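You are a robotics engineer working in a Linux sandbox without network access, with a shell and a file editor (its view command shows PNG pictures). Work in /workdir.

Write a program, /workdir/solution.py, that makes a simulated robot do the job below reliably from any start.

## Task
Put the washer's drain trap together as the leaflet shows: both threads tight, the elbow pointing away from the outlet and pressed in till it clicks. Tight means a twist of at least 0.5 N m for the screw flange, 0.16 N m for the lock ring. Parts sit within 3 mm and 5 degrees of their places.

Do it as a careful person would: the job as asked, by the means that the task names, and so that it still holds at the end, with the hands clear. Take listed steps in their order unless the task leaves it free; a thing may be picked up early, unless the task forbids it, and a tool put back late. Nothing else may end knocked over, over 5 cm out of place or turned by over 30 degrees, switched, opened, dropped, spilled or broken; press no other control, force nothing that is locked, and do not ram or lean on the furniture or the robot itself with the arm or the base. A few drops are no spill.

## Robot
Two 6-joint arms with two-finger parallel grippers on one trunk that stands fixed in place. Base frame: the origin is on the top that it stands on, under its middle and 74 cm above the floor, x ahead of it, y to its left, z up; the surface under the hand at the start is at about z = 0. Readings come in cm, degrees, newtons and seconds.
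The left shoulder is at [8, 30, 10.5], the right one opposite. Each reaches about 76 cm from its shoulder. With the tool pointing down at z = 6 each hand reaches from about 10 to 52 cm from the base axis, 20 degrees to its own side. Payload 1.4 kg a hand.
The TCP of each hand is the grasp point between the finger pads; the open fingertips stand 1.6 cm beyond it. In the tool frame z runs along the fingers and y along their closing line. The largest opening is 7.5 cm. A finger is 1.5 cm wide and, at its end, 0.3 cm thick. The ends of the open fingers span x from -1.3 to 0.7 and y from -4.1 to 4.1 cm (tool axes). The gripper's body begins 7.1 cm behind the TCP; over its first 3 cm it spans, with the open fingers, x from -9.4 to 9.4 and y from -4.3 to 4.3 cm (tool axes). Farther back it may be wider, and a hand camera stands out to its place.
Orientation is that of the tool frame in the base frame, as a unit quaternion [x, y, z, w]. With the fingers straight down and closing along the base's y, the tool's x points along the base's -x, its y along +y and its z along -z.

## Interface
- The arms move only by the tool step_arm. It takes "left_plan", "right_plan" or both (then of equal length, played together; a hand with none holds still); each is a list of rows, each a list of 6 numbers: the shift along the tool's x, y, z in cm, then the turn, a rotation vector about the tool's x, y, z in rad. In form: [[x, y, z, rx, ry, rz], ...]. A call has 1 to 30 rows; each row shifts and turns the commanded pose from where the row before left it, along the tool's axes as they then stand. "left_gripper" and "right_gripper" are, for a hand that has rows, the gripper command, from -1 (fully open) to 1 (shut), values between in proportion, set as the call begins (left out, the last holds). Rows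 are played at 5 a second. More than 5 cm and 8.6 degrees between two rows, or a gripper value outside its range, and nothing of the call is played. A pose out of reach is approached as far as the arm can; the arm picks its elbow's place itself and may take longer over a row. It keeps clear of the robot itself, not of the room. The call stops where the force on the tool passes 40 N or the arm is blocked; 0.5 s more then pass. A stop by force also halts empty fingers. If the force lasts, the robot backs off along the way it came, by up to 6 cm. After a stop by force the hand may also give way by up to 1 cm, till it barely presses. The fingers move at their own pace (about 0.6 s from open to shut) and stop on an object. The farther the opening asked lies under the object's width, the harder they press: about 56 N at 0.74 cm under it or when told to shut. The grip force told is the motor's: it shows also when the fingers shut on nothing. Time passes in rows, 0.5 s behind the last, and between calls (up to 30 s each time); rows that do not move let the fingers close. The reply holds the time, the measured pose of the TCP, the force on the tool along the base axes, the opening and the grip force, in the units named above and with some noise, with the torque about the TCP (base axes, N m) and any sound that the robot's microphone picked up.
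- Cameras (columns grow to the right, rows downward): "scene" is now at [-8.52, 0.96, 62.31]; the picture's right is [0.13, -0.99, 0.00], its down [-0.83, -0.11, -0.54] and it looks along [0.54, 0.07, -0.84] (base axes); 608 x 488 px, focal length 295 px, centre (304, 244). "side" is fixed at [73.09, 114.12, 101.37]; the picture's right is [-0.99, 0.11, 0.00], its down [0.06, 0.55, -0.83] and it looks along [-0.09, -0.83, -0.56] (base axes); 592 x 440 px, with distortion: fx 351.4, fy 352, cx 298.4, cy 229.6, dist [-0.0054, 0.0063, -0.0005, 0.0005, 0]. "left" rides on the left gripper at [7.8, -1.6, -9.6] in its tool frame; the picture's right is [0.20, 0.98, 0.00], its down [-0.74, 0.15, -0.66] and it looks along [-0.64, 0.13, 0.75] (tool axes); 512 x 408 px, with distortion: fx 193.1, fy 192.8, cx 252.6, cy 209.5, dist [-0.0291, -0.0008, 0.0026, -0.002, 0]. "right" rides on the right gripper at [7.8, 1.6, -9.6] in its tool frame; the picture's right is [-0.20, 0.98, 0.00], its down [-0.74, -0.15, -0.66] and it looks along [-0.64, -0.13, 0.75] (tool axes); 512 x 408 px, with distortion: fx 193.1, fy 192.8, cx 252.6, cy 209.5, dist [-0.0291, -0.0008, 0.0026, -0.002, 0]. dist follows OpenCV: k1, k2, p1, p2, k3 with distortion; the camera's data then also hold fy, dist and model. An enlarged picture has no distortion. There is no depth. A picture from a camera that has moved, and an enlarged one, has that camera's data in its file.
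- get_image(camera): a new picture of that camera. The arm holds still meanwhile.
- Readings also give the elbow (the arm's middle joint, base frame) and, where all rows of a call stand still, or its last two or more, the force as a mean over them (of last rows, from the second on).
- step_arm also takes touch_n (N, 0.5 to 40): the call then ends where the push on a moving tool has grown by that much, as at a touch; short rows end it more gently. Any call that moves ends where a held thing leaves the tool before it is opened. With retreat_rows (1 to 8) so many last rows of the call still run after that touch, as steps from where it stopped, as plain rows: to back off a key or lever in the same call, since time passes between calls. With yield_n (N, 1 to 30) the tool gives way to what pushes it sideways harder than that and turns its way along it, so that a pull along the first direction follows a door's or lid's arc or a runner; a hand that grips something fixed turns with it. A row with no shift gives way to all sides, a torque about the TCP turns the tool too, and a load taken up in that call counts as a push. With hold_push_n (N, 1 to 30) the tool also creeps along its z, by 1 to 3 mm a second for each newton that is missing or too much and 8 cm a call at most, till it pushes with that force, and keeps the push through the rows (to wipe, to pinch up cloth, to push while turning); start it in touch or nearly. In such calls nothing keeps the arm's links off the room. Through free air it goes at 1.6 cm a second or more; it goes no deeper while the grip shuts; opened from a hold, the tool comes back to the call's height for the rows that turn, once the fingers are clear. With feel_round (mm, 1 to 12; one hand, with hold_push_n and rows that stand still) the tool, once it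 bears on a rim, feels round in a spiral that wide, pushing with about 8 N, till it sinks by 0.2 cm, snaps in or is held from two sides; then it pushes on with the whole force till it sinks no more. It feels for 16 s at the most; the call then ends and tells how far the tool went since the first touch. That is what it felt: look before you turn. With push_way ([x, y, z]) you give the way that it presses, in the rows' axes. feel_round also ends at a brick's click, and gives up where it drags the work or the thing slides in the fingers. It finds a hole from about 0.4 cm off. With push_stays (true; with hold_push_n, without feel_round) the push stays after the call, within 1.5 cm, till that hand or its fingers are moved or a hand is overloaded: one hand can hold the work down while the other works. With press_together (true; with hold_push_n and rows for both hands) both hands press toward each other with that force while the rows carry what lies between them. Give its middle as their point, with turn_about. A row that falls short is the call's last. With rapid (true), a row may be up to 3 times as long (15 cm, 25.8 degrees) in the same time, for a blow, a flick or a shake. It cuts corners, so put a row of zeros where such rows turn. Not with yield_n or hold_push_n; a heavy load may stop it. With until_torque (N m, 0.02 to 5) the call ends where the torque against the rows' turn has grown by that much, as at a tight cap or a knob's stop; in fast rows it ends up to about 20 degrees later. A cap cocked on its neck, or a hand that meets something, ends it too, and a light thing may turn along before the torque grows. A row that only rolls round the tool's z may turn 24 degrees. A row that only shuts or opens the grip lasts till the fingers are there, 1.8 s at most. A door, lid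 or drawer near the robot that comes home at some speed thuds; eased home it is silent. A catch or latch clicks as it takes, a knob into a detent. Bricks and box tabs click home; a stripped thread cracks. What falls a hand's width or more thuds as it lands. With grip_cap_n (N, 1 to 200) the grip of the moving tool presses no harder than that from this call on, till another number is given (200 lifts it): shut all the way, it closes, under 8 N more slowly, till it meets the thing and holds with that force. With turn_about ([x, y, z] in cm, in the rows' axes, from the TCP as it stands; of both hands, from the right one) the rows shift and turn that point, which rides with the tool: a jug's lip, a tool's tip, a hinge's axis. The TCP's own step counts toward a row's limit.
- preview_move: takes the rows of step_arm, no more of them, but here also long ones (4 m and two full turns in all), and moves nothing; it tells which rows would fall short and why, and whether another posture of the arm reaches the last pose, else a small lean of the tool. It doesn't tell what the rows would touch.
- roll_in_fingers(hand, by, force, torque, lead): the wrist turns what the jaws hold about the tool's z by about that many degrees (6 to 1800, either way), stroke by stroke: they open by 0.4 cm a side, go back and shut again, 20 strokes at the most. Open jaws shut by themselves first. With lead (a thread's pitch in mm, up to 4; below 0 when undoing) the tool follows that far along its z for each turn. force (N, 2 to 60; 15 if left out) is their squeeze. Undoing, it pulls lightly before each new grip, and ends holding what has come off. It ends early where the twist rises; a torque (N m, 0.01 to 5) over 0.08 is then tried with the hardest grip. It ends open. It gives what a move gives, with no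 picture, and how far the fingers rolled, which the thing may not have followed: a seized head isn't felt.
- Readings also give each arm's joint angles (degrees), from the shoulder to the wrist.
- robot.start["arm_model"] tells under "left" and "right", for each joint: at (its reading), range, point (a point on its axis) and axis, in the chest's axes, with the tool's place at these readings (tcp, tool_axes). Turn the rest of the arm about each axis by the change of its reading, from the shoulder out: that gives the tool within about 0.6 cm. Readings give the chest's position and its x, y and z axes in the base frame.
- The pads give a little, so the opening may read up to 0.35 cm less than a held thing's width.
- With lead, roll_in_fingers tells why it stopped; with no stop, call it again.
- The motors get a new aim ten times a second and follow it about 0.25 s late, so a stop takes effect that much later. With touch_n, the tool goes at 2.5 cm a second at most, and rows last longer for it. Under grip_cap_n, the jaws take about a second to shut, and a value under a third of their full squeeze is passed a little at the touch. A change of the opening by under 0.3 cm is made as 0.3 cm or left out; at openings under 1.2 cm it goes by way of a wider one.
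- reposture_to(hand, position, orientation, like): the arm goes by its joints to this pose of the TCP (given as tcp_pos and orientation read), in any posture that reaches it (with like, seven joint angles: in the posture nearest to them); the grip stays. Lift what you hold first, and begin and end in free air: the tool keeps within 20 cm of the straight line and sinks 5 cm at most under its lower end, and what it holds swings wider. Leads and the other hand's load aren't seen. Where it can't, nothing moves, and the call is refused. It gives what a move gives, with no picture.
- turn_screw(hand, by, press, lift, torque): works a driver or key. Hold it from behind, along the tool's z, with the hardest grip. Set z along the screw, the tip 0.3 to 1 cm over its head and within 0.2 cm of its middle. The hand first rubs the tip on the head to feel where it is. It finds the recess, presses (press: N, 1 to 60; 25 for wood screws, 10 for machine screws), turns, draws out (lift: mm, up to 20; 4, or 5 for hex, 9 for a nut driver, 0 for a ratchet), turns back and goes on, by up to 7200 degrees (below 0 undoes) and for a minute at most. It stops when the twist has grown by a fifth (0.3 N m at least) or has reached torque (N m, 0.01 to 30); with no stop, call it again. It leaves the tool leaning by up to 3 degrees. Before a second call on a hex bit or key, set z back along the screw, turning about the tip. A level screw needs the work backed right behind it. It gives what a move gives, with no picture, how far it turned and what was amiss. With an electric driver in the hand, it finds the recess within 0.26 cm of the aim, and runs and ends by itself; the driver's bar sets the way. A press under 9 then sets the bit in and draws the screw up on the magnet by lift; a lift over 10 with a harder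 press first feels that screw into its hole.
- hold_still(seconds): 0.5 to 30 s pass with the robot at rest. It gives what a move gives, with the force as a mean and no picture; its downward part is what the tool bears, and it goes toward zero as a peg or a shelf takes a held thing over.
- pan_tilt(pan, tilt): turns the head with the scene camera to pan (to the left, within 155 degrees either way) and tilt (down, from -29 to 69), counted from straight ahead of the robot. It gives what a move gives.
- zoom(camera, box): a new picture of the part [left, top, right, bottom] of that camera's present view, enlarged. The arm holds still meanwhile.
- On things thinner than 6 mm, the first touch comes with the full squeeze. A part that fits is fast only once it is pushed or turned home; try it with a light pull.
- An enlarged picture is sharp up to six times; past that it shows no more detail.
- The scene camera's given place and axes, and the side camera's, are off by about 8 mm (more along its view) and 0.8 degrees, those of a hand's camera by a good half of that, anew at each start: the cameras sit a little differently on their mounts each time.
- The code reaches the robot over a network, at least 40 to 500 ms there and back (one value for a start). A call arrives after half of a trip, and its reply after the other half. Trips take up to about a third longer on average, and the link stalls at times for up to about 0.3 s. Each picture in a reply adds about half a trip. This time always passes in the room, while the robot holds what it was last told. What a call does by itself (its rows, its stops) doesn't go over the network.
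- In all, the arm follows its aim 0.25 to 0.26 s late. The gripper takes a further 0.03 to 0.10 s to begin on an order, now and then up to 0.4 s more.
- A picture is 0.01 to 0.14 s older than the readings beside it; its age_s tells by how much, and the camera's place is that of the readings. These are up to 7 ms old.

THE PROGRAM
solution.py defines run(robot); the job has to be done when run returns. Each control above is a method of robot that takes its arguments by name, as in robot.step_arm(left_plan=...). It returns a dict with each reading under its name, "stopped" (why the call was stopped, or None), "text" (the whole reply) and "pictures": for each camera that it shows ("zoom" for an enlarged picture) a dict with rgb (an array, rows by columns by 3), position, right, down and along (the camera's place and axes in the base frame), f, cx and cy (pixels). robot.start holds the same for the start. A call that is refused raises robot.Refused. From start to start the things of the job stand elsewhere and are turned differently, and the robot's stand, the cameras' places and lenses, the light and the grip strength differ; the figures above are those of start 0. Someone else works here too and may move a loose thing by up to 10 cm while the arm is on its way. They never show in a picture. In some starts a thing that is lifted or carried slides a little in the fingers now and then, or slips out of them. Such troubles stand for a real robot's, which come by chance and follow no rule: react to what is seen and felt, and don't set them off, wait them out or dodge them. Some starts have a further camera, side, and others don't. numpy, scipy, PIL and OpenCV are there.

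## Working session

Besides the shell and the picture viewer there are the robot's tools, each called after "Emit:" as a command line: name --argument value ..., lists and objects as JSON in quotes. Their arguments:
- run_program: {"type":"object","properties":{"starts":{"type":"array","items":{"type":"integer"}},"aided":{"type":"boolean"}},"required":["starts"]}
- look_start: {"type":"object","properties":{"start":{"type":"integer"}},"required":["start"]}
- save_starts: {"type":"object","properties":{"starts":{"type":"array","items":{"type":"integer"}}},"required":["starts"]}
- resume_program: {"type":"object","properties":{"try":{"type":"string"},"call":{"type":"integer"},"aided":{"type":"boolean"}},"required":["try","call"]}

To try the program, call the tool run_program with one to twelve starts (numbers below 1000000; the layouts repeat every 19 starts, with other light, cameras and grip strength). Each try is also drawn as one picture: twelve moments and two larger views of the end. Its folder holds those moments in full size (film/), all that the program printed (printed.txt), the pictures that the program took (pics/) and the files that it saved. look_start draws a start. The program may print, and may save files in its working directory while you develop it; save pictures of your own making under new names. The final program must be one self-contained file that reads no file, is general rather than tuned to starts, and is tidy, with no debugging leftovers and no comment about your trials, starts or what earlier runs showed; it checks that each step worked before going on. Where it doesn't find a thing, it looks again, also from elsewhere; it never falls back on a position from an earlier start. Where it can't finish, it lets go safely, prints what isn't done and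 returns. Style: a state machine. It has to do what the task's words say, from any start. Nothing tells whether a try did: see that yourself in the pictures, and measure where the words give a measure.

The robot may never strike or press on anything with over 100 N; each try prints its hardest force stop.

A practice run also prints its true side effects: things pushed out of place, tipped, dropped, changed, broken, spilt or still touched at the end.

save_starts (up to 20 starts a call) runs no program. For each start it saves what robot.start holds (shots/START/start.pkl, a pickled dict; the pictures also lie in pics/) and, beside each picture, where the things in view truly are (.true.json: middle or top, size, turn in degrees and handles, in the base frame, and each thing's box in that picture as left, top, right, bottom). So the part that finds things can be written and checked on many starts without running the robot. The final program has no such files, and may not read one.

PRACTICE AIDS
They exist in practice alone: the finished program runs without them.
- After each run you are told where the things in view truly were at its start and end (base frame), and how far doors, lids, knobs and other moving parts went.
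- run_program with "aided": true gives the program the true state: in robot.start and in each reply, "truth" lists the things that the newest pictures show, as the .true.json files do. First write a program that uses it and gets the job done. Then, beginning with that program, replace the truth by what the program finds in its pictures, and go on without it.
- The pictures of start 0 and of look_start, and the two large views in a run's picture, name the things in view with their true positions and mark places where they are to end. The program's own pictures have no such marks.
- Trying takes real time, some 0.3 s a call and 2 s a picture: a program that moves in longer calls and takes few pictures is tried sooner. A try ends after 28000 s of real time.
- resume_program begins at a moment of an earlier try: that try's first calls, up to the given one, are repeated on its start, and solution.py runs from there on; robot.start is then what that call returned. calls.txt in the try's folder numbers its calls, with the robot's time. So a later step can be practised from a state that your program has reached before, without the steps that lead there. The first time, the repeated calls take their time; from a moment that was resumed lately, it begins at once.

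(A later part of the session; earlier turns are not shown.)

```bash
cd /workdir && cp dev_solution.py solution.py && cat lib/e_arm.py
```

```text
from d_things import *


# -------------------------------------------------------------------------------------------------------------- arms

WIDEST = 7.5
FRICTION = np.array([.3, .83, .7, .8, .55, .55]) * DEG   # how far each joint trails its command
SAG = np.array([0, 0, .3, 0, 0, 0]) * DEG
STIFFNESS = np.array([80., 80, 80, 10, 10, 10])          # N m for each rad that a command leads its joint
SUBSETS = np.arange(1, 64)[:, None] >> np.arange(6) & 1  # every choice of joints
PLAY = np.array([.16, .03, .06, .14, .11, .14]) * DEG    # how far each link trails its motor for the gear's play,
FLEX = np.array([.11, .09, .08, .05, .15, .25])          # and what share of the motor's pull it trails besides
# Deviations of an arm's errors: joint zeros, trailing, the base's place and lean, the tool's place and turn.
ERRORS = np.r_[np.array([1, 1, 1, 2, 2, 2.5]) * DEG, [.25] * 6, [.5] * 3, [.45 * DEG] * 3, [.15] * 3, [.3 * DEG] * 3]


class Trouble(Exception):
    """A step did not work out."""


class OutOfReach(Trouble):
    """A move would take a joint past its end."""


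class Dropped(Trouble):
    """A part has slipped out of the fingers."""


class Chain:
    """An arm's kinematics. Joints: heading, upper arm from upright, elbow, wrist pitch, wrist side, roll."""

    def __init__(self, start, side):
        model, used = start['arm_model'][side], [0, 1, 3, 4, 5, 6]
        chest = pose(np.array(start['chest axes']).T, start['chest position'])
        points = apply(chest, np.array(model['point'])[used])
        axes = unit(np.array(model['axis'])[used] @ chest[:3, :3].T)
        tool = chest @ pose(Rotation.from_matrix(np.array(model['tool_axes']).T).as_matrix(), model['tcp'])
        wrist = points[5] + axes[5] * ((points[4] - points[5]) @ axes[5])
        self.wrist, self.base = apply(inv(tool), wrist), np.r_[points[0, :2], points[1, 2]]
        self.shoulder = norm(points[1, :2] - points[0, :2])
        self.lengths = norm(np.diff([points[1], points[2], points[3], wrist], axis=0))
        q = self.joints(tool)
        sense = np.sign((self.frames(q)[2] * axes).sum(1))
        travel = (np.array(model['range']) - np.array(model['at'])[:, None])[used] * DEG
        self.limits = np.sort(q[:, None] + sense[:, None] * travel, 1)
        self.limits[:, 0] = np.maximum(self.limits[:, 0], np.array([-130, -55, 12, -180, -180, -180]) * DEG)
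        self.limits[0, 1] = min(self.limits[0, 1], 130 * DEG)       # over the table, and never at full stretch

    def frames(self, q):
        """The tool's pose; the shoulder, elbow and both wrist points; the joints' axes."""
        H, lean = turn(2, q[..., 0]), np.cumsum(q[..., 1:4], -1)[..., None]
        out = H[..., None, :, 0]
        links = self.lengths[:, None] * (np.sin(lean) * out + np.cos(lean) * Z)
        points = self.base + np.cumsum(np.concatenate([self.shoulder * out, links], -2), -2)
        forearm = H @ turn(1, lean[..., 2, 0])
        R = forearm @ turn(0, q[..., 4]) @ turn(2, q[..., 5])
        axes = np.stack([H[..., 2], H[..., 1], H[..., 1], H[..., 1], forearm[..., 0], R[..., 2]], -2)
        return pose(R, points[..., 3, :] - R @ self.wrist), points, axes

    def tool(self, q):
        return self.frames(q)[0]

    def joints(self, T):
        """The joint angles for tool poses; where one is out of reach, the elbow's is past its limits."""
        wrist = apply(T, self.wrist) - self.base
        heading = heading_of(wrist)
        M = turn(2, -heading) @ T[..., :3, :3]
        pitch = (np.arctan2(M[..., 0, 2], M[..., 2, 2]) + 1) % (2 * np.pi) - 1
        upper, fore, last = self.lengths
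        r, z = norm(wrist[..., :2]) - self.shoulder - last * np.sin(pitch), wrist[..., 2] - last * np.cos(pitch)
        cos = np.clip((r * r + z * z - upper ** 2 - fore ** 2) / (2 * upper * fore), -1, 1)
        elbow = np.arccos(cos)
        lean = np.arctan2(r, z) - np.arctan2(fore * np.sin(elbow), upper + fore * cos)
        return np.stack([heading, lean, elbow, pitch - lean - elbow, np.arcsin(np.clip(-M[..., 1, 2], -1, 1)),
                         np.arctan2(M[..., 1, 0], M[..., 1, 1])], -1)

    def margin(self, q):
        """The least angle left to a joint's end, or to where the wrist would pass over the arm's own base."""
        ahead = (np.sin(np.cumsum(q[..., 1:4], -1)) @ self.lengths + self.shoulder - 4) / 20
        return np.minimum(np.minimum(q - self.limits[:, 0], self.limits[:, 1] - q).min(-1), ahead)


def hand_balls(width, camera):
    """Balls (x, y, z, radius) that cover a hand, in the tool's frame."""
    balls = []
    for z, thick in ((1.42, .3), (.7, .42), (-.1, .58), (-1., .78), (-2., 1.15), (-3.2, 1.65), (-4.7, 2.2)):
        edge = -.55 - .89 * (1.57 - z) + thick / 2
        for x in np.linspace(.7 - thick / 2, edge, 2 + int((.7 - edge) / (thick + .9))):
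            balls += [(x, side * (width + thick) / 2, z, thick / 2) for side in (1, -1)]
    for x in np.linspace(-.4, -8.4, 4):
        balls += [(x, side * (width / 2 + 1.1), -6.5, 1.4) for side in (1, -1)]
        balls += [(x, y, -7.7, 1.4) for y in (-3.2, 0, 3.2)]
    balls += [(-4.4, 0, z, 3.4) for z in (-10.5, -13.5, -16.5)] + [(-8.3, 0, -9.5, 2.)]
    balls += [(8.5, camera[1], -10.4, 2.), (5.2, .8 * camera[1], -11.3, 1.1), (2., .5 * camera[1], -12., 1.1)]
    return np.array(balls)


class Arm:
    """One arm. Its poses are true ones in the station's frame, as far as its errors are known."""

    def __init__(self, robot, side):
        self.robot, self.side, self.chain = robot, side, Chain(robot.start, side)
        self.lens = robot.start['pictures'][side]
        self.command = self.read(robot.start)
        self.reply, self.q, self.play = robot.start, self.chain.joints(self.command), np.zeros(6)
        self.given_mount = self.mount = inv(self.command) @ camera_pose(self.lens)
        self.stand, self.errors = np.eye(4), np.zeros(len(ERRORS))
        self.opening, self.cast = WIDEST, np.zeros(2)
        self.load, self.hold = None, None       # the part in the hand and its pose in the tool's frame
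        self.bias = np.zeros(6)                 # what the joints have fallen short by when coming down on a pose
        self.unsure = False                     # the robot has changed its command by itself
        self.hindered = False                   # it did not go all the way in the last call
        self.clicked = False

    def read(self, reply):
        return pose(Rotation.from_quat(reply[self.side + '_orientation']).as_matrix(), reply[self.side + '_tcp_pos'])

    @property
    def width(self):
        return self.reply[self.side + '_gripper_width']

    @property
    def tool(self):
        return self.tool_at(self.q, self.trail)

    @property
    def base(self):
        return apply(self.stand, self.chain.base)

    def true_frames(self):
        """What goes before and after the nominal chain."""
        base = pose(p=self.chain.base)
        return self.stand @ base @ from_twist(self.errors[12:18]) @ inv(base), from_twist(self.errors[18:])

    @property
    def trail(self):
        return PLAY * self.play + FLEX * self.pull

    def lag(self, trail):
        return self.errors[:6] - (1 + self.errors[6:12]) * trail

    def tool_at(self, q, trail=0.):
        before, after = self.true_frames()
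        return before @ self.chain.tool(q + self.lag(trail)) @ after

    def joints_for(self, T, trail=0.):
        before, after = self.true_frames()
        return self.chain.joints(inv(before) @ T @ inv(after)) - self.lag(trail)

    def balls(self, q, width=None):
        """Centres and radii of balls round the hand and the links; the upper arm's are the last five."""
        hand = hand_balls(self.width if width is None else width, self.mount[:3, 3])
        points = self.chain.frames(q + self.lag(0.))[1]
        links = [points[..., k, None, :] + t[:, None] * (points[..., k + 1, None, :] - points[..., k, None, :])
                 for k, t in ((2, np.array([.4, .8])), (1, np.linspace(.2, 1, 5)), (0, np.linspace(0, 1, 5)))]
        links = apply(self.true_frames()[0], np.concatenate(links, -2))
        return (np.concatenate([apply(self.tool_at(q), hand[:, :3]), links], -2),
                np.r_[hand[:, 3], 3.8, 3.8, np.full(10, 4.6)])

    def note(self, reading):
        q = self.chain.joints(reading)
        self.play, self.q = np.clip(self.play + (q - self.q) / PLAY, -1, 1), q

    def plan(self, commands):
        poses = np.concatenate([[self.command], commands])
        return {self.side + '_plan': twist_to(np.eye(4), inv(poses[:-1]) @ poses[1:], np.zeros(3)).round(5).tolist()}

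    def would_follow(self, way):
        """Whether the robot, which keeps clear of itself, would go through joint waypoints."""
        path = np.concatenate([np.linspace(a, b, 30 // len(way) + 1)[1:] for a, b in zip([self.q, *way], way)])
        return 'short' not in self.robot.preview_move(**self.plan(self.chain.tool(path)))['text']

    def send(self, commands, opening=None, **options):
        """Plays commanded poses as rows. True if they ended at the torque asked for; any other stop is trouble."""
        if opening is not None:
            self.opening = opening
            options[self.side + '_gripper'] = float(np.clip(1 - 2 * opening / WIDEST, -1, 1))
        pieces = []
        for a, b in zip([self.command, *commands], commands):
            step = twist_to(a, b, a[:3, 3])
            pieces.append(between(a, b, int(max(norm(step[:3]) / 4.5, norm(step[3:]) / .145)) + 1, np.zeros(3)))
        commands = np.concatenate(pieces)
        for first in range(0, len(commands), 30):
            self.reply = self.robot.step_arm(**self.plan(commands[first:first + 30]), **options)
            self.note(self.read(self.reply))
            self.command, text = commands[:first + 30][-1], self.reply['text']
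            self.clicked |= bool(re.search(r'heard:.*(snap|click)', text))
            self.hindered = 'out of reach' in text
            self.unsure |= self.hindered
            if self.reply['stopped'] or 'commanded pose is now' in text:
                self.command, self.unsure = self.read(self.reply), True
                if 'torque grew' in text:
                    return True
                if 'left the tool' in text:
                    raise Dropped('the %s hand lost what it held' % self.side)
                raise Trouble('the %s arm was stopped' % self.side)
        return False

    def resync(self):
        """Has the robot aim at the pose it stands in, so that its command is known again."""
        if not self.unsure:
            return
        self.command, self.unsure = self.read(self.reply), False
        position, orientation, like = [self.reply[self.side + '_' + name]
                                       for name in ('tcp_pos', 'orientation', 'joint angles')]
        with suppress(self.robot.Refused):
            self.reply = self.robot.reposture_to(hand=self.side, position=position, orientation=orientation, like=like)
            self.note(self.read(self.reply))

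    @property
    def friction(self):
        """How far the joints trail their command; the shoulder's share grows with the hand's distance."""
        reach = norm(apply(self.chain.tool(self.q), -10 * Z)[:2] - self.chain.base[:2]) - self.chain.shoulder
        return FRICTION * [1, max(reach / 30, .3), 1, 1, 1, 1]

    @property
    def pull(self):
        """How far the joints' commands lead them."""
        return self.chain.joints(self.command) - self.q + SAG

    def aims(self, q):
        return self.chain.tool(np.clip(q - SAG, *(self.chain.limits + [.3 * DEG, -.3 * DEG]).T))

    def follow(self, path, touching=False, bias=0., **options):
        """Moves through joint angles, leading each joint by what its friction takes, and by a bias."""
        friction, leads = self.friction, [self.pull]
        for step in np.diff([self.q, *path], axis=0):
            leads.append(np.clip(leads[-1] + 8 * step, -friction, friction))
        stopped = self.send(self.aims(path + leads[1:] + bias), **options)
        self.unsure |= not touching and (np.abs(self.q - path[-1]) > friction + 2 * DEG).any()
        return stopped

    def swing(self, goal, pace=3.):
        """Moves straight in joint space, by `pace` a row at most."""
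        fine = self.chain.tool(np.linspace(self.q, goal, 21))
        steps = twist_to(np.eye(4), inv(fine[:-1]) @ fine[1:], np.zeros(3))
        count = int(20 * max(norm(steps[:, :3]).max() / pace, norm(steps[:, 3:]).max() / (pace * 2.3 * DEG))) + 1
        self.follow(np.linspace(self.q, goal, count + 1)[1:])

    def trace(self, poses, **options):
        """Moves the tool through poses."""
        most = PLAY + FLEX * self.friction
        trail = np.clip(self.trail + self.joints_for(poses[-1], self.trail) - self.q, -most, most)
        path = self.joints_for(poses, trail)
        if self.chain.margin(path).min() < -1 * DEG:
            raise OutOfReach('the %s arm cannot reach' % self.side)
        return self.follow(path, **options)

    def glide(self, goal, pace=1., pivot=np.zeros(3), **options):
        """Moves the tool straight to a pose, by `pace` a row at most."""
        twist = twist_to(self.tool, goal, self.tool[:3, 3])
        count = int(max(norm(twist[:3]) / pace, norm(twist[3:]) / (min(pace, 2) * 3.5 * DEG))) + 1
        self.trace(between(self.tool, goal, count, pivot), **options)

    def settle(self, goal, point=np.zeros(3), within=.08, height=.12, tries=8):
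        """Brings a point of the tool that near its goal. Each step moves few joints, best those already pulling."""
        weights = 1 / np.array([.05, .05, .75 * height, DEG, DEG, 2 * DEG])
        stuck = np.zeros(6)
        for _ in range(tries):
            about, pull, friction = apply(self.tool, point), self.pull, self.friction
            miss = twist_to(self.tool, goal, about)
            if norm(miss[:2]) < within and abs(miss[2]) < height and norm(miss[3:5]) < 1.5 * DEG:
                break
            if self.hindered:
                raise Trouble('the %s arm cannot get there' % self.side)
            rates = twist_to(self.tool, self.tool_at(self.q + 1e-3 * np.eye(6), self.trail), about) / 1e-3
            J = rates * weights * SUBSETS[..., None]
            normal = J @ J.transpose(0, 2, 1) + np.eye(6) / DEG ** 2
            steps = np.linalg.solve(normal, J @ (miss * weights)[:, None])[..., 0]
            costs = norm((steps @ rates - miss) * weights) ** 2 + norm(steps / DEG) ** 2
            step = steps[(costs + (SUBSETS * np.where(steps * pull > 0, .5, 1.5)).sum(1)).argmin()]
            way = np.sign(step)
            more = np.maximum(.8 * np.abs(step), .25 * friction * stuck)
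            lead, before = way * (np.clip(pull * way, .55 * friction, friction + 1.5 * DEG) + more), self.q
            self.send(self.aims(self.q + np.where(way != 0, lead, .5 * pull))[None])
            stuck = (way != 0) & (np.abs(self.q - before) < .03 * DEG)

    def dip(self, goal, gain):
        """Comes down on a pose with each joint from the same side every time, and learns what that misses by."""
        q = self.joints_for(goal)
        side = self.joints_for(shift(z=1.2) @ goal) - q
        if self.chain.margin(np.array([q, q + side])).min() < 0:
            raise OutOfReach('the %s arm cannot reach' % self.side)
        side = np.where(side < -.15 * DEG, -1, 1) * np.maximum(np.abs(side), .8 * DEG)
        aim = self.joints_for(goal, -np.sign(side) * (PLAY + FLEX * self.friction)) + self.bias
        self.follow(aim + np.array([1, 1, .66, .33, 0])[:, None] * side)
        self.bias = np.clip(self.bias + gain * (self.joints_for(goal, self.trail) - self.q), -2 * DEG, 2 * DEG)

    def sink(self, depth):
        """Goes on straight down after a dip, with the joints pulling just as they do."""
        poses = shift(z=-np.linspace(0, depth, int(depth / .3) + 2)[1:]) @ self.tool
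        self.send(self.aims(self.joints_for(poses, self.trail) + self.pull))

    def leads(self, q, point, force):
        """How far the commands have to lead the joints for a point of the tool to press straight down."""
        tool, points, axes = self.chain.frames(q)
        levers = apply(tool, point)[..., None, :] - points[..., [0, 0, 1, 2, 3, 3], :]
        return -np.cross(axes, levers)[..., 2] / 100 * force / STIFFNESS

    def bear(self, point, force):
        """Presses straight down with a point of the tool, and leaves the hand where it is."""
        lead = self.leads(self.q, point, force)
        self.send(np.array([self.aims(self.q + lead + np.clip(lead, -self.friction, self.friction))] * 3))

    def lean(self, motion):
        """Moves the command alone, by a motion in the station's frame, and so changes how the tool presses."""
        frame = self.read(self.reply) @ inv(self.tool)
        self.send(np.array([frame @ motion @ inv(frame) @ self.command] * 3))

    @property
    def at_ease(self):
        """The command that takes the motors' pull off the joints, so that the hand stays put."""
        return self.aims(self.q + np.clip(self.pull, -.4 * self.friction, .4 * self.friction))

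    def relax(self):
        self.send(self.at_ease[None])

    def open(self, opening):
        self.send(self.command[None], min(opening, WIDEST))

    def shut(self, force):
        """Shuts the fingers and waits for their force."""
        self.send(np.array([self.at_ease] * 4), 0., grip_cap_n=force)
        for _ in range(2):
            if self.reply[self.side + '_grasp_force'] < .75 * force:
                self.send(np.array([self.command] * 2))
```

Emit:
run_program --starts '[117,136]' --aided true

```text
start 117: the program ran to its end; ended at 1577 s after 980 calls; force stops 0; side effects: none; picture: runs/052_start117/film.png
truly, at the start (base frame, cm): water seal cup middle [44.7, -8.7, 3.7], turned 51.0 degrees; flange gasket middle [40.0, 28.0, 2.4], turned -90.0 degrees; odour pipe middle [32.4, -8.1, 5.6], turned 96.0 degrees; lint basket middle [15.8, 18.5, 1.8], turned -94.0 degrees; rubber bush middle [18.2, 8.7, 1.1], turned 106.0 degrees; screw flange middle [20.0, -15.7, 3.2], turned 116.0 degrees; lock ring middle [19.7, 34.7, 2.3], turned 161.0 degrees; hose elbow middle [15.2, -0.5, 1.7], turned 28.0 degrees; yellow t-shirt middle [35.0, -48.1, 0.2], its own corners (two of the hem, then the upper outer ends) [[51.7, -25.0, 0.2], [18.4, -25.0, 0.2], [9.8, -59.6, 0.3], [60.2, -59.6, 0.3]], the middle of its top edge [35.0, -68.4, 0.2], 100% lying open; trap pot middle [36.5, 7.6, 5.5], turned -90.0 degrees; trap board middle [34.5, 7.0, 1.5], turned -90.0 degrees; trap leaflet middle [61.7, 14.8, 13.3], turned -90.0 degrees
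truly, at the end (base frame, cm): water seal cup middle [36.6, 7.0, 6.3], turned 71.0 degrees; flange gasket middle [36.6, 7.0, 10.0], turned 157.0 degrees; odour pipe middle [36.5, 7.1, 10.0], turned 110.0 degrees; lint basket middle [36.5, 6.9, 13.7], turned 111.0 degrees; rubber bush middle [36.5, 7.0, 16.1], turned 131.0 degrees; screw flange middle [36.5, 7.0, 11.5], turned 160.0 degrees; lock ring middle [36.5, 7.0, 14.7], turned 16.0 degrees; hose elbow middle [36.5, 4.9, 18.2], turned -90.0 degrees; yellow t-shirt middle [35.0, -48.1, 0.2], its own corners (two of the hem, then the upper outer ends) [[51.7, -25.0, 0.2], [18.4, -25.0, 0.2], [9.8, -59.6, 0.3], [60.2, -59.6, 0.3]], the middle of its top edge [35.0, -68.4, 0.2], 100% lying open; trap pot middle [36.5, 7.6, 5.5], turned -91.0 degrees; trap board middle [34.5, 7.0, 1.5], turned -90.0 degrees
Setback: the basket caught on its way in.
Setback: the left arm cannot get there.
Setback: the left arm cannot get there.
Setback: the lock ring could not be lined up.
Setback: the lock ring is not seen in the fingers.
Setback: the lock ring could not be lined up.
Setback: the elbow caught on its way in.
Setback: no way to take the elbow.
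The drain trap is put together.

start 136: the program ran to its end; ended at 1214 s after 683 calls; force stops 0; side effects: none; picture: runs/052_start136/film.png
truly, at the start (base frame, cm): water seal cup middle [44.7, -8.7, 3.7], turned 51.0 degrees; flange gasket middle [40.0, 28.0, 2.4], turned -90.0 degrees; odour pipe middle [32.4, -8.1, 5.6], turned 96.0 degrees; rubber bush middle [18.2, 8.7, 1.1], turned 106.0 degrees; screw flange middle [20.0, -15.7, 3.2], turned 116.0 degrees; lock ring middle [19.7, 34.7, 2.3], turned 161.0 degrees; hose elbow middle [15.2, -0.5, 1.7], turned 28.0 degrees; yellow t-shirt middle [35.0, -48.1, 0.2], its own corners (two of the hem, then the upper outer ends) [[51.7, -25.0, 0.2], [18.4, -25.0, 0.2], [9.8, -59.6, 0.3], [60.2, -59.6, 0.3]], the middle of its top edge [35.0, -68.4, 0.2], 100% lying open; trap pot middle [36.5, 7.6, 5.5], turned -90.0 degrees; trap board middle [34.5, 7.0, 1.5], turned -90.0 degrees; trap leaflet middle [61.7, 14.8, 13.3], turned -90.0 degrees
truly, at the end (base frame, cm): water seal cup middle [36.7, 7.0, 6.3], turned 71.0 degrees; flange gasket middle [36.6, 7.0, 10.0], turned -49.0 degrees; odour pipe middle [36.6, 7.0, 10.0], turned 118.0 degrees; rubber bush middle [36.6, 7.0, 16.1], turned 135.0 degrees; screw flange middle [36.5, 7.0, 11.5], turned 167.0 degrees; lock ring middle [36.5, 7.0, 14.7], turned 147.0 degrees; hose elbow middle [36.6, 4.9, 18.2], turned -89.0 degrees; yellow t-shirt middle [35.0, -48.1, 0.2], its own corners (two of the hem, then the upper outer ends) [[51.7, -25.0, 0.2], [18.4, -25.0, 0.2], [9.8, -59.6, 0.3], [60.2, -59.6, 0.3]], the middle of its top edge [35.0, -68.4, 0.2], 100% lying open; trap pot middle [36.6, 7.6, 5.5], turned -91.0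 degrees; trap board middle [34.5, 7.0, 1.5], turned -90.0 degrees
Setback: the fingers did not get round the lock ring.
The drain trap is put together.
```

```bash
cd /workdir && cp tmp/solution_051.py solution.py && grep -nE "^== .*lockring|PRINT|   at " runs/052_start117/out.txt | cut -c1-150 | head -70
```

```text
563:PRINT Setback: the basket caught on its way in.
604:== #469 lockring pick cpu96 wall1538 t742
613:PRINT Setback: the left arm cannot get there.
614:   at settle:265 < seize:297 < pick:118
615:== #477 lockring recover cpu97 wall1558 t758
619:== #481 lockring find_again cpu97 wall1564 t763
634:== #491 lockring pick cpu100 wall1589 t778
643:PRINT Setback: the left arm cannot get there.
644:   at settle:265 < seize:297 < pick:118
645:== #498 lockring recover cpu102 wall1605 t789
649:== #502 lockring find_again cpu102 wall1610 t794
662:== #510 lockring pick cpu106 wall1630 t804
682:== #528 lockring carry cpu108 wall1667 t827
693:== #535 lockring align cpu111 wall1716 t842
742:PRINT Setback: the lock ring could not be lined up.
743:   at align:190
744:== #571 lockring recover cpu121 wall2075 t894
748:== #575 lockring carry cpu121 wall2110 t900
758:== #581 lockring align cpu124 wall2138 t905
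791:PRINT Setback: the lock ring is not seen in the fingers.
792:   at gauge:173 < align:187
793:== #605 lockring recover cpu131 wall2358 t940
798:== #609 lockring carry cpu132 wall2382 t945
808:== #615 lockring align cpu135 wall2398 t951
857:PRINT Setback: the lock ring could not be lined up.
858:   at align:190
859:== #651 lockring recover cpu144 wall2673 t1002
864:== #655 lockring set_down cpu146 wall2701 t1008
872:== #662 lockring find_again cpu146 wall2743 t1024
884:== #669 lockring pick cpu149 wall2761 t1036
902:== #685 lockring carry cpu151 wall2797 t1059
911:== #692 lockring align cpu152 wall2822 t1071
921:== #699 lockring insert cpu153 wall2838 t1078
935:== #709 lockring let_go cpu155 wall2888 t1086
938:== #711 lockring withdraw cpu155 wall2896 t1089
940:== #712 lockring check cpu155 wall2898 t1092
944:== #714 lockring reach_round cpu156 wall2900 t1092
952:== #721 lockring screw cpu156 wall2914 t1103
961:== #730 lockring screw cpu156 wall3001 t1124
967:== #736 lockring screw cpu156 wall3078 t1144
975:== #744 lockring screw cpu156 wall3164 t1167
981:== #750 lockring screw cpu156 wall3245 t1187
988:== #757 lockring screw cpu157 wall3334 t1210
998:== #767 lockring screw cpu157 wall3427 t1233
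1004:== #773 lockring screw cpu157 wall3526 t1255
1010:== #779 lockring screw cpu157 wall3618 t1274
1020:== #789 lockring screw cpu157 wall3708 t1296
1025:== #794 lockring tighten cpu157 wall3786 t1315
1032:== #800 lockring withdraw cpu157 wall3826 t1322
1034:== #801 lockring check cpu157 wall3829 t1324
1039:== #804 lockring next_part cpu158 wall3836 t1328
1171:PRINT Setback: the elbow caught on its way in.
1207:PRINT Setback: no way to take the elbow.
1208:   at approach:286 < point:358
1270:PRINT The drain trap is put together.
```

```bash
cd /workdir && cat lib/d_things.py
```

```text
from c_vision import *


# ------------------------------------------------------------------------------------------------------------ things
# The station's frame has its origin on the table under the pot's axis and its y along the outlet.

BOARD_TOP = .9
BOARD_X, BOARD_Y = (-15.5, 11.5), (-30., 30.)
RAILS = np.array([3.5, 21., 2.1])   # the middle of the top of the gasket's two rails
PEG = np.array([-12., -5., BOARD_TOP])      # the foot of the peg on which the elbow may stand
AWAY = -90 * DEG    # the heading that leads away from the outlet
EMPTY = .12         # fingers that open less hold nothing


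def post(x, y, radius, top, mark=1.):
    return Placed(Lathe([(0, 0, 0), (radius, 0, 0), (radius, top, mark), (0, top, 0)]), shift(x, y))


def both_sides(a, b):
    return (a, b), (-b, -a)


POT = [Lathe([(0, 2.93, 0), (4.83, 2.93, 1), (4.83, 9.25, 0), (5.7, 9.25, 1), (5.7, 9.8, 1), (4.7, 9.8, .5),
              (4.7, 10.1, 1), (4.43, 10.1, 1), (4.43, 4.6, 0), (3.75, 4.6, 0), (2.97, 3.95, 0), (2.97, 3.5, 0),
              (0, 3.5, 0)]),
       Placed(Lathe([(0, 4.6, 0), (2.4, 4.6, 0), (2.4, 8.6, 1), (0, 8.6, 0)]), pose(turn(0, -90 * DEG), (0, 0, 6.5)))]
STATION = Shape(*POT,
                block(BOARD_X, BOARD_Y, (0, BOARD_TOP), .5),
                block((-6.5, 6.5), (-7.5, 7.5), (0, 2.9), .5),
                *[block((-6.5, 6.5), ys, (0, 2.8), 1) for ys in both_sides(7.55, 8.7)],
                *[block(xs, (-5, 5), (0, 2.8), 1) for xs in both_sides(6.55, 7.7)],
                *[Placed(block((-6.5, 6.5), ys, (-RAILS[2], 0), 1), pose(p=RAILS)) for ys in both_sides(3, 4.1)],
                post(*PEG[:2], 1., 2.9), post(6.5, -24.5, 1.58, 2.9))


def prism(width, section):
    """A body along y whose first side is marked."""
    corners = [(x, y, z) for x, z in section for y in (-width / 2, width / 2)]
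    return Hull(corners, [(0, 1), (0, 2), (1, 3), (2, 3)])


# The leaflet on its stand, and all that lies behind its face; the origin is in the middle of its lower edge.
LEAFLET = Shape(prism(42, [(0, 0), (15.1, 26.3), (19.3, 0)]), tint='white')
FAR_SIDE = Shape(prism(200, [(0, 0), (14, 26.5), (50, 26.5), (50, 0)]))


class Grip:
    """A round stretch that the fingers may take across its axis, the z of `frame`. The fingertips reach `depth` past
    the frame's origin and like to lean by `pitch` from the axis; a wall that is pinched lies `aside` of it. A grip
    without a pitch only serves to set a part down in a better way; a `soft` stretch gives under the fingers."""

    def __init__(self, frame, width, depth, pitch=22, aside=0., step=10, cost=0., soft=False):
        self.frame, self.width, self.aside, self.soft, self.builds = frame, width, aside, soft, pitch is not None
        self.centre = np.array([.07 - .44 * depth, 0, 1.57 - depth])
        pitches = pitch + np.arange(-30, 71, 5) if self.builds else np.arange(-175, 180, 10)
        headings, pitches = (each.ravel() for each in np.meshgrid(np.arange(0, 360, step), pitches))
        self.costs = cost + (np.abs(pitches - pitch) / 10 if self.builds else 4 + np.abs(pitches) / 25)
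        self.tools = self.tool(headings * DEG, pitches * DEG)

    def tool(self, heading, pitch):
        return self.frame @ spin(heading) @ shift(y=self.aside) @ pose(turn(1, np.pi - pitch)) @ pose(p=-self.centre)

    def fits(self, opening):
        return max(self.width - .6 - 1.5 * self.soft, EMPTY) < opening < self.width + .3


def wall(height, radius, width, depth, **options):
    """The grips on a round wall, with either finger inside."""
    return [Grip(shift(z=height), width, depth, aside=aside, **options) for aside in (radius, -radius)]


class Part(Shape):
    """A part of the trap. Its frame is upright when it is built in, with the origin under its axis."""

    def __init__(self, name, *solids, rests, grips, force, heights, leans=(0, 18), match=.42, twist=0., **looks):
        super().__init__(*solids, **looks)
        self.name, self.grips, self.force = name, grips, force
        self.entry, self.release, self.seat = heights   # at which it meets the others, is let go, is home
        self.twist = twist                              # N m to which its thread is drawn up
        self.match = match                              # the least score at which it counts as seen
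        self.rests = np.array(rests) * DEG              # the tilts at which it lies on a flat top,
        self.leans = np.array(leans) * DEG              # and by which it may lean on something besides

    def suits(self, found):
        """Whether a fit has the part's colour. The pale ones are too like the pot to be told by it."""
        return found.colour >= {'black': .4, 'blue': .05, 'green': .05, 'orange': .05}.get(self.tint, 0)

    def unrest(self, R):
        """A cost for setting it down in these turns: for the rest it would fall into, and for how far it falls."""
        if self is ELBOW:
            return 8 * np.arccos(np.clip(R[:, 2] @ turn(0, self.rests[1:])[:, 2].T, -1, 1)).min(1)
        slants = np.abs(np.arccos(np.clip(R[:, 2, 2:], -1, 1)) - self.rests)
        foot = norm(self.skin[self.skin[:, 2] < .15, :2]).max()
        return np.where(slants < .65 * np.arctan2(foot, self.centre[2]), 10 * (self.rests + slants), np.inf).min(1)

    def turns(self, rest, step, leans):
        """The ways it may lie at one of its rests, `step` apart in heading and leaning on something as told."""
        turns = []
        for lean in leans:
            sides = 1 if not lean else 6 if self is ELBOW else 2 if np.sin(rest) > .1 else 1
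            for side in np.arange(sides) * 2 * np.pi / sides:
                R = rot(lean * turn(2, side)[:, 0]) @ turn(0, rest)
                same = self is not ELBOW and abs(R[2, 2]) > .999
                turns += [R] if same else list(turn(2, np.arange(0, 2 * np.pi, step)) @ R)
        return turns


CUP = Part('cup',
           Lathe([(0, 0, 0), (2.69, 0, -.6), (2.9, .29, -.6), (2.9, 5.55, -1), (2.85, 5.6, 1), (2.58, 5.6, 1),
                  (2.58, .3, 0), (0, .3, 0)]),
           tint='white', rests=(0, 90, 180), force=15, heights=(10.1, 3.8, 3.5),
           grips=[Grip(shift(z=5.), 5.8, .6), Grip(shift(z=4.5), 5.8, .6, None),
                  Grip(shift(z=1.8), 5.8, .6, None, cost=1.5)])
GASKET = Part('gasket',
              Lathe([(4.96, 0, -1), (5.63, 0, -1), (5.7, .07, -1), (5.7, .53, -1), (5.63, .6, -1), (4.96, .6, -1),
                     (4.89, .53, -1), (4.89, .07, -1)]),
              tint='black', plain=True, rests=(0,), leans=(0, 18, 34, 50, 66, 82), force=20,
              heights=(10.55, 10.5, 9.7), grips=wall(.45, 5.3, .8, .2, pitch=10))
FLANGE = Part('flange',
              Lathe([(2.01, 1.2, 0), (3.75, 1.2, 0), (3.75, 0, 0), (4.3, 0, .6), (4.3, 1.25, 0), (5.8, 1.25, 1),
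                     (5.8, 1.56, -1), (5.72, 1.64, 1), (2.77, 1.64, 0), (2.77, 3.6, 0), (2.49, 3.6, 0),
                     (2.49, 4.7, -1), (2.39, 4.8, 1), (2.01, 4.8, 1)]),
              tint='cream', match=.33, rests=(0, 180, 136), leans=(0, 18, 38), force=40, twist=.75,
              heights=(10.1, 9.5, 9.1),
              grips=[Grip(shift(z=3.), 5.5, .6), *wall(4.2, 2.25, .5, .5, cost=3),
                     *wall(.3, 4.03, .55, .4, pitch=None)])
PIPE = Part('pipe',
            Lathe([(1.62, 0, 0), (1.86, 0, -.6), (1.95, .1, -.6), (1.95, 8.57, 0), (2.38, 8.57, .7), (2.38, 9.34, -1),
                   (2.32, 9.4, .7), (2.04, 9.4, .6), (2.04, 9.06, 0), (1.75, 9.06, -.4), (1.62, 8.85, .4)]),
            tint='blue', rests=(0, 87, 180), leans=(0, 18, 38), force=20, heights=(13.9, 6.4, 5.35),
            grips=[Grip(shift(z=9.), 4.8, .45), Grip(shift(z=6.), 3.9, .6, None), Grip(shift(z=2.), 3.9, .6, None)])
BASKET = Part('basket',
              Lathe([(0, 0, 0), (1.31, 0, -.4), (1.48, .39, -.4), (1.5, 3.1, 0), (1.91, 3.1, 1), (1.91, 3.46, 1),
                     (1.28, 3.46, 1), (1.28, .3, 0), (0, .3, 0)]),
              block((-.5, .5), (-.5, .5), (.3, 5.3)),
              tint='green', rests=(0, 79, 135), force=25, heights=(14.6, 12.6, 11.05),
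              grips=[Grip(shift(z=3.3), 3.85, .35), Grip(shift(z=3.3), 3.85, .45, None),
                     Grip(shift(z=.9), 3., .5, None)])
RING = Part('lock ring',
            Lathe([(2.5, 0, 0), (2.97, .08, -.4), (2.97, 1.64, 0), (2.94, 1.64, 0), (2.36, 3.4, 1), (1.95, 3.4, 1),
                   (1.95, 2.4, .5), (2.5, 2.4, 0)]),
            tint='orange', rests=(0, 90, 180), force=25, twist=.3, heights=(14.75, 13.6, 13.),
            grips=[Grip(shift(z=1.2), 5.9, .5), *wall(3., 2.25, .65, .4, cost=3), Grip(shift(z=.8), 5.9, .5, None)])
BUSH = Part('bush',
            Lathe([(1.48, 0, -.5), (1.71, 0, -.6), (1.81, .1, -.6), (1.81, 1.45, 0), (2.3, 1.45, -1), (2.3, 2.12, -1),
                   (2.22, 2.2, 1), (1.65, 2.2, -1), (1.48, 2., 1)]),
            tint='black', rests=(0, 71, 180), force=12, heights=(16.4, 15.55, 14.95),
            grips=[*wall(1.95, 1.8, 1., .3), Grip(shift(z=1.8), 4.6, .4, None, soft=True),
                   Grip(shift(z=.7), 3.6, .4, None, cost=1.5, soft=True)])
HOSE_LEG = pose(turn(1, 90 * DEG), (0, 0, 4.46))
ELBOW = Part('elbow',
             Lathe([(1.1, 0, 1), (1.34, 0, -1), (1.44, .1, -1), (1.44, 1.97, 0), (1.78, 1.97, 1), (1.78, 2.47, .7),
                    (1.52, 2.47, 0), (1.52, 3.16, 0), (1.1, 3.16, 0)]),
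             Bend((1.3, 0, 3.16), -X, Z, 1.3, 1.52),
             Placed(Lathe([(1.06, 1.3, 0), (1.52, 1.3, 0), (1.52, 3.8, .5), (1.32, 3.82, 0), (1.32, 4.44, 0),
                           (1.42, 4.44, -1), (1.32, 5.25, 0), (1.42, 5.25, -1), (1.27, 6.03, -1), (1.06, 6.03, 1)]),
                    HOSE_LEG),
             tint='grey', match=.3, rests=(0, 97, -97), force=40, heights=(17.15, 15.6, 15.15),
             grips=[Grip(shift(.5, 0, 4.1), 3.1, .9, step=180), Grip(HOSE_LEG @ shift(z=3.), 3.1, .55, 80, step=5),
                    Grip(shift(z=1.1), 3.2, .55, None)])
PARTS = [CUP, GASKET, FLANGE, PIPE, BASKET, RING, BUSH, ELBOW]


def hand_shape(width):
    """The gripper in the tool's frame. Of the fingers the contour shows; the rest only hides things."""
    tip = [(.68, 0, 1.57), (.68, .28, 1.57), (-.55, 0, 1.57), (-.55, .28, 1.57)]
    knee = [(.67, .76, -1.08), (.67, .08, -1.08), (-2.9, .76, -1.08), (-2.9, .1, -1.08)]
    root = [(.69, 2.19, -4.57), (.58, .21, -4.57), (-5.29, .24, -3.8), (-5.29, 2.19, -4.57),
            (.69, 2.29, -7.1), (.58, .21, -7.1), (-6.5, 2.19, -7.1), (-6.5, .21, -7.1)]
    pieces = [(tip + knee, [(0, 1), (0, 2), (1, 4), (0, 5), (2, 7), (1, 3)]), (knee + root, [(0, 4), (1, 5), (3, 6)])]
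    fingers = [Hull((np.array(corners) + Y * width / 2) * [1, side, 1], lines)
               for corners, lines in pieces for side in (1, -1)]
    return Shape(*fingers, block((-9.4, -.6), (-width / 2 - 2, width / 2 + 2), (-8.4, -5.5)),
                 block((-9.4, 1), (-4.6, 4.6), (-8.4, -6.9)), block((-7.4, -1.4), (-3, 3), (-20, -8)), plain=True)
```

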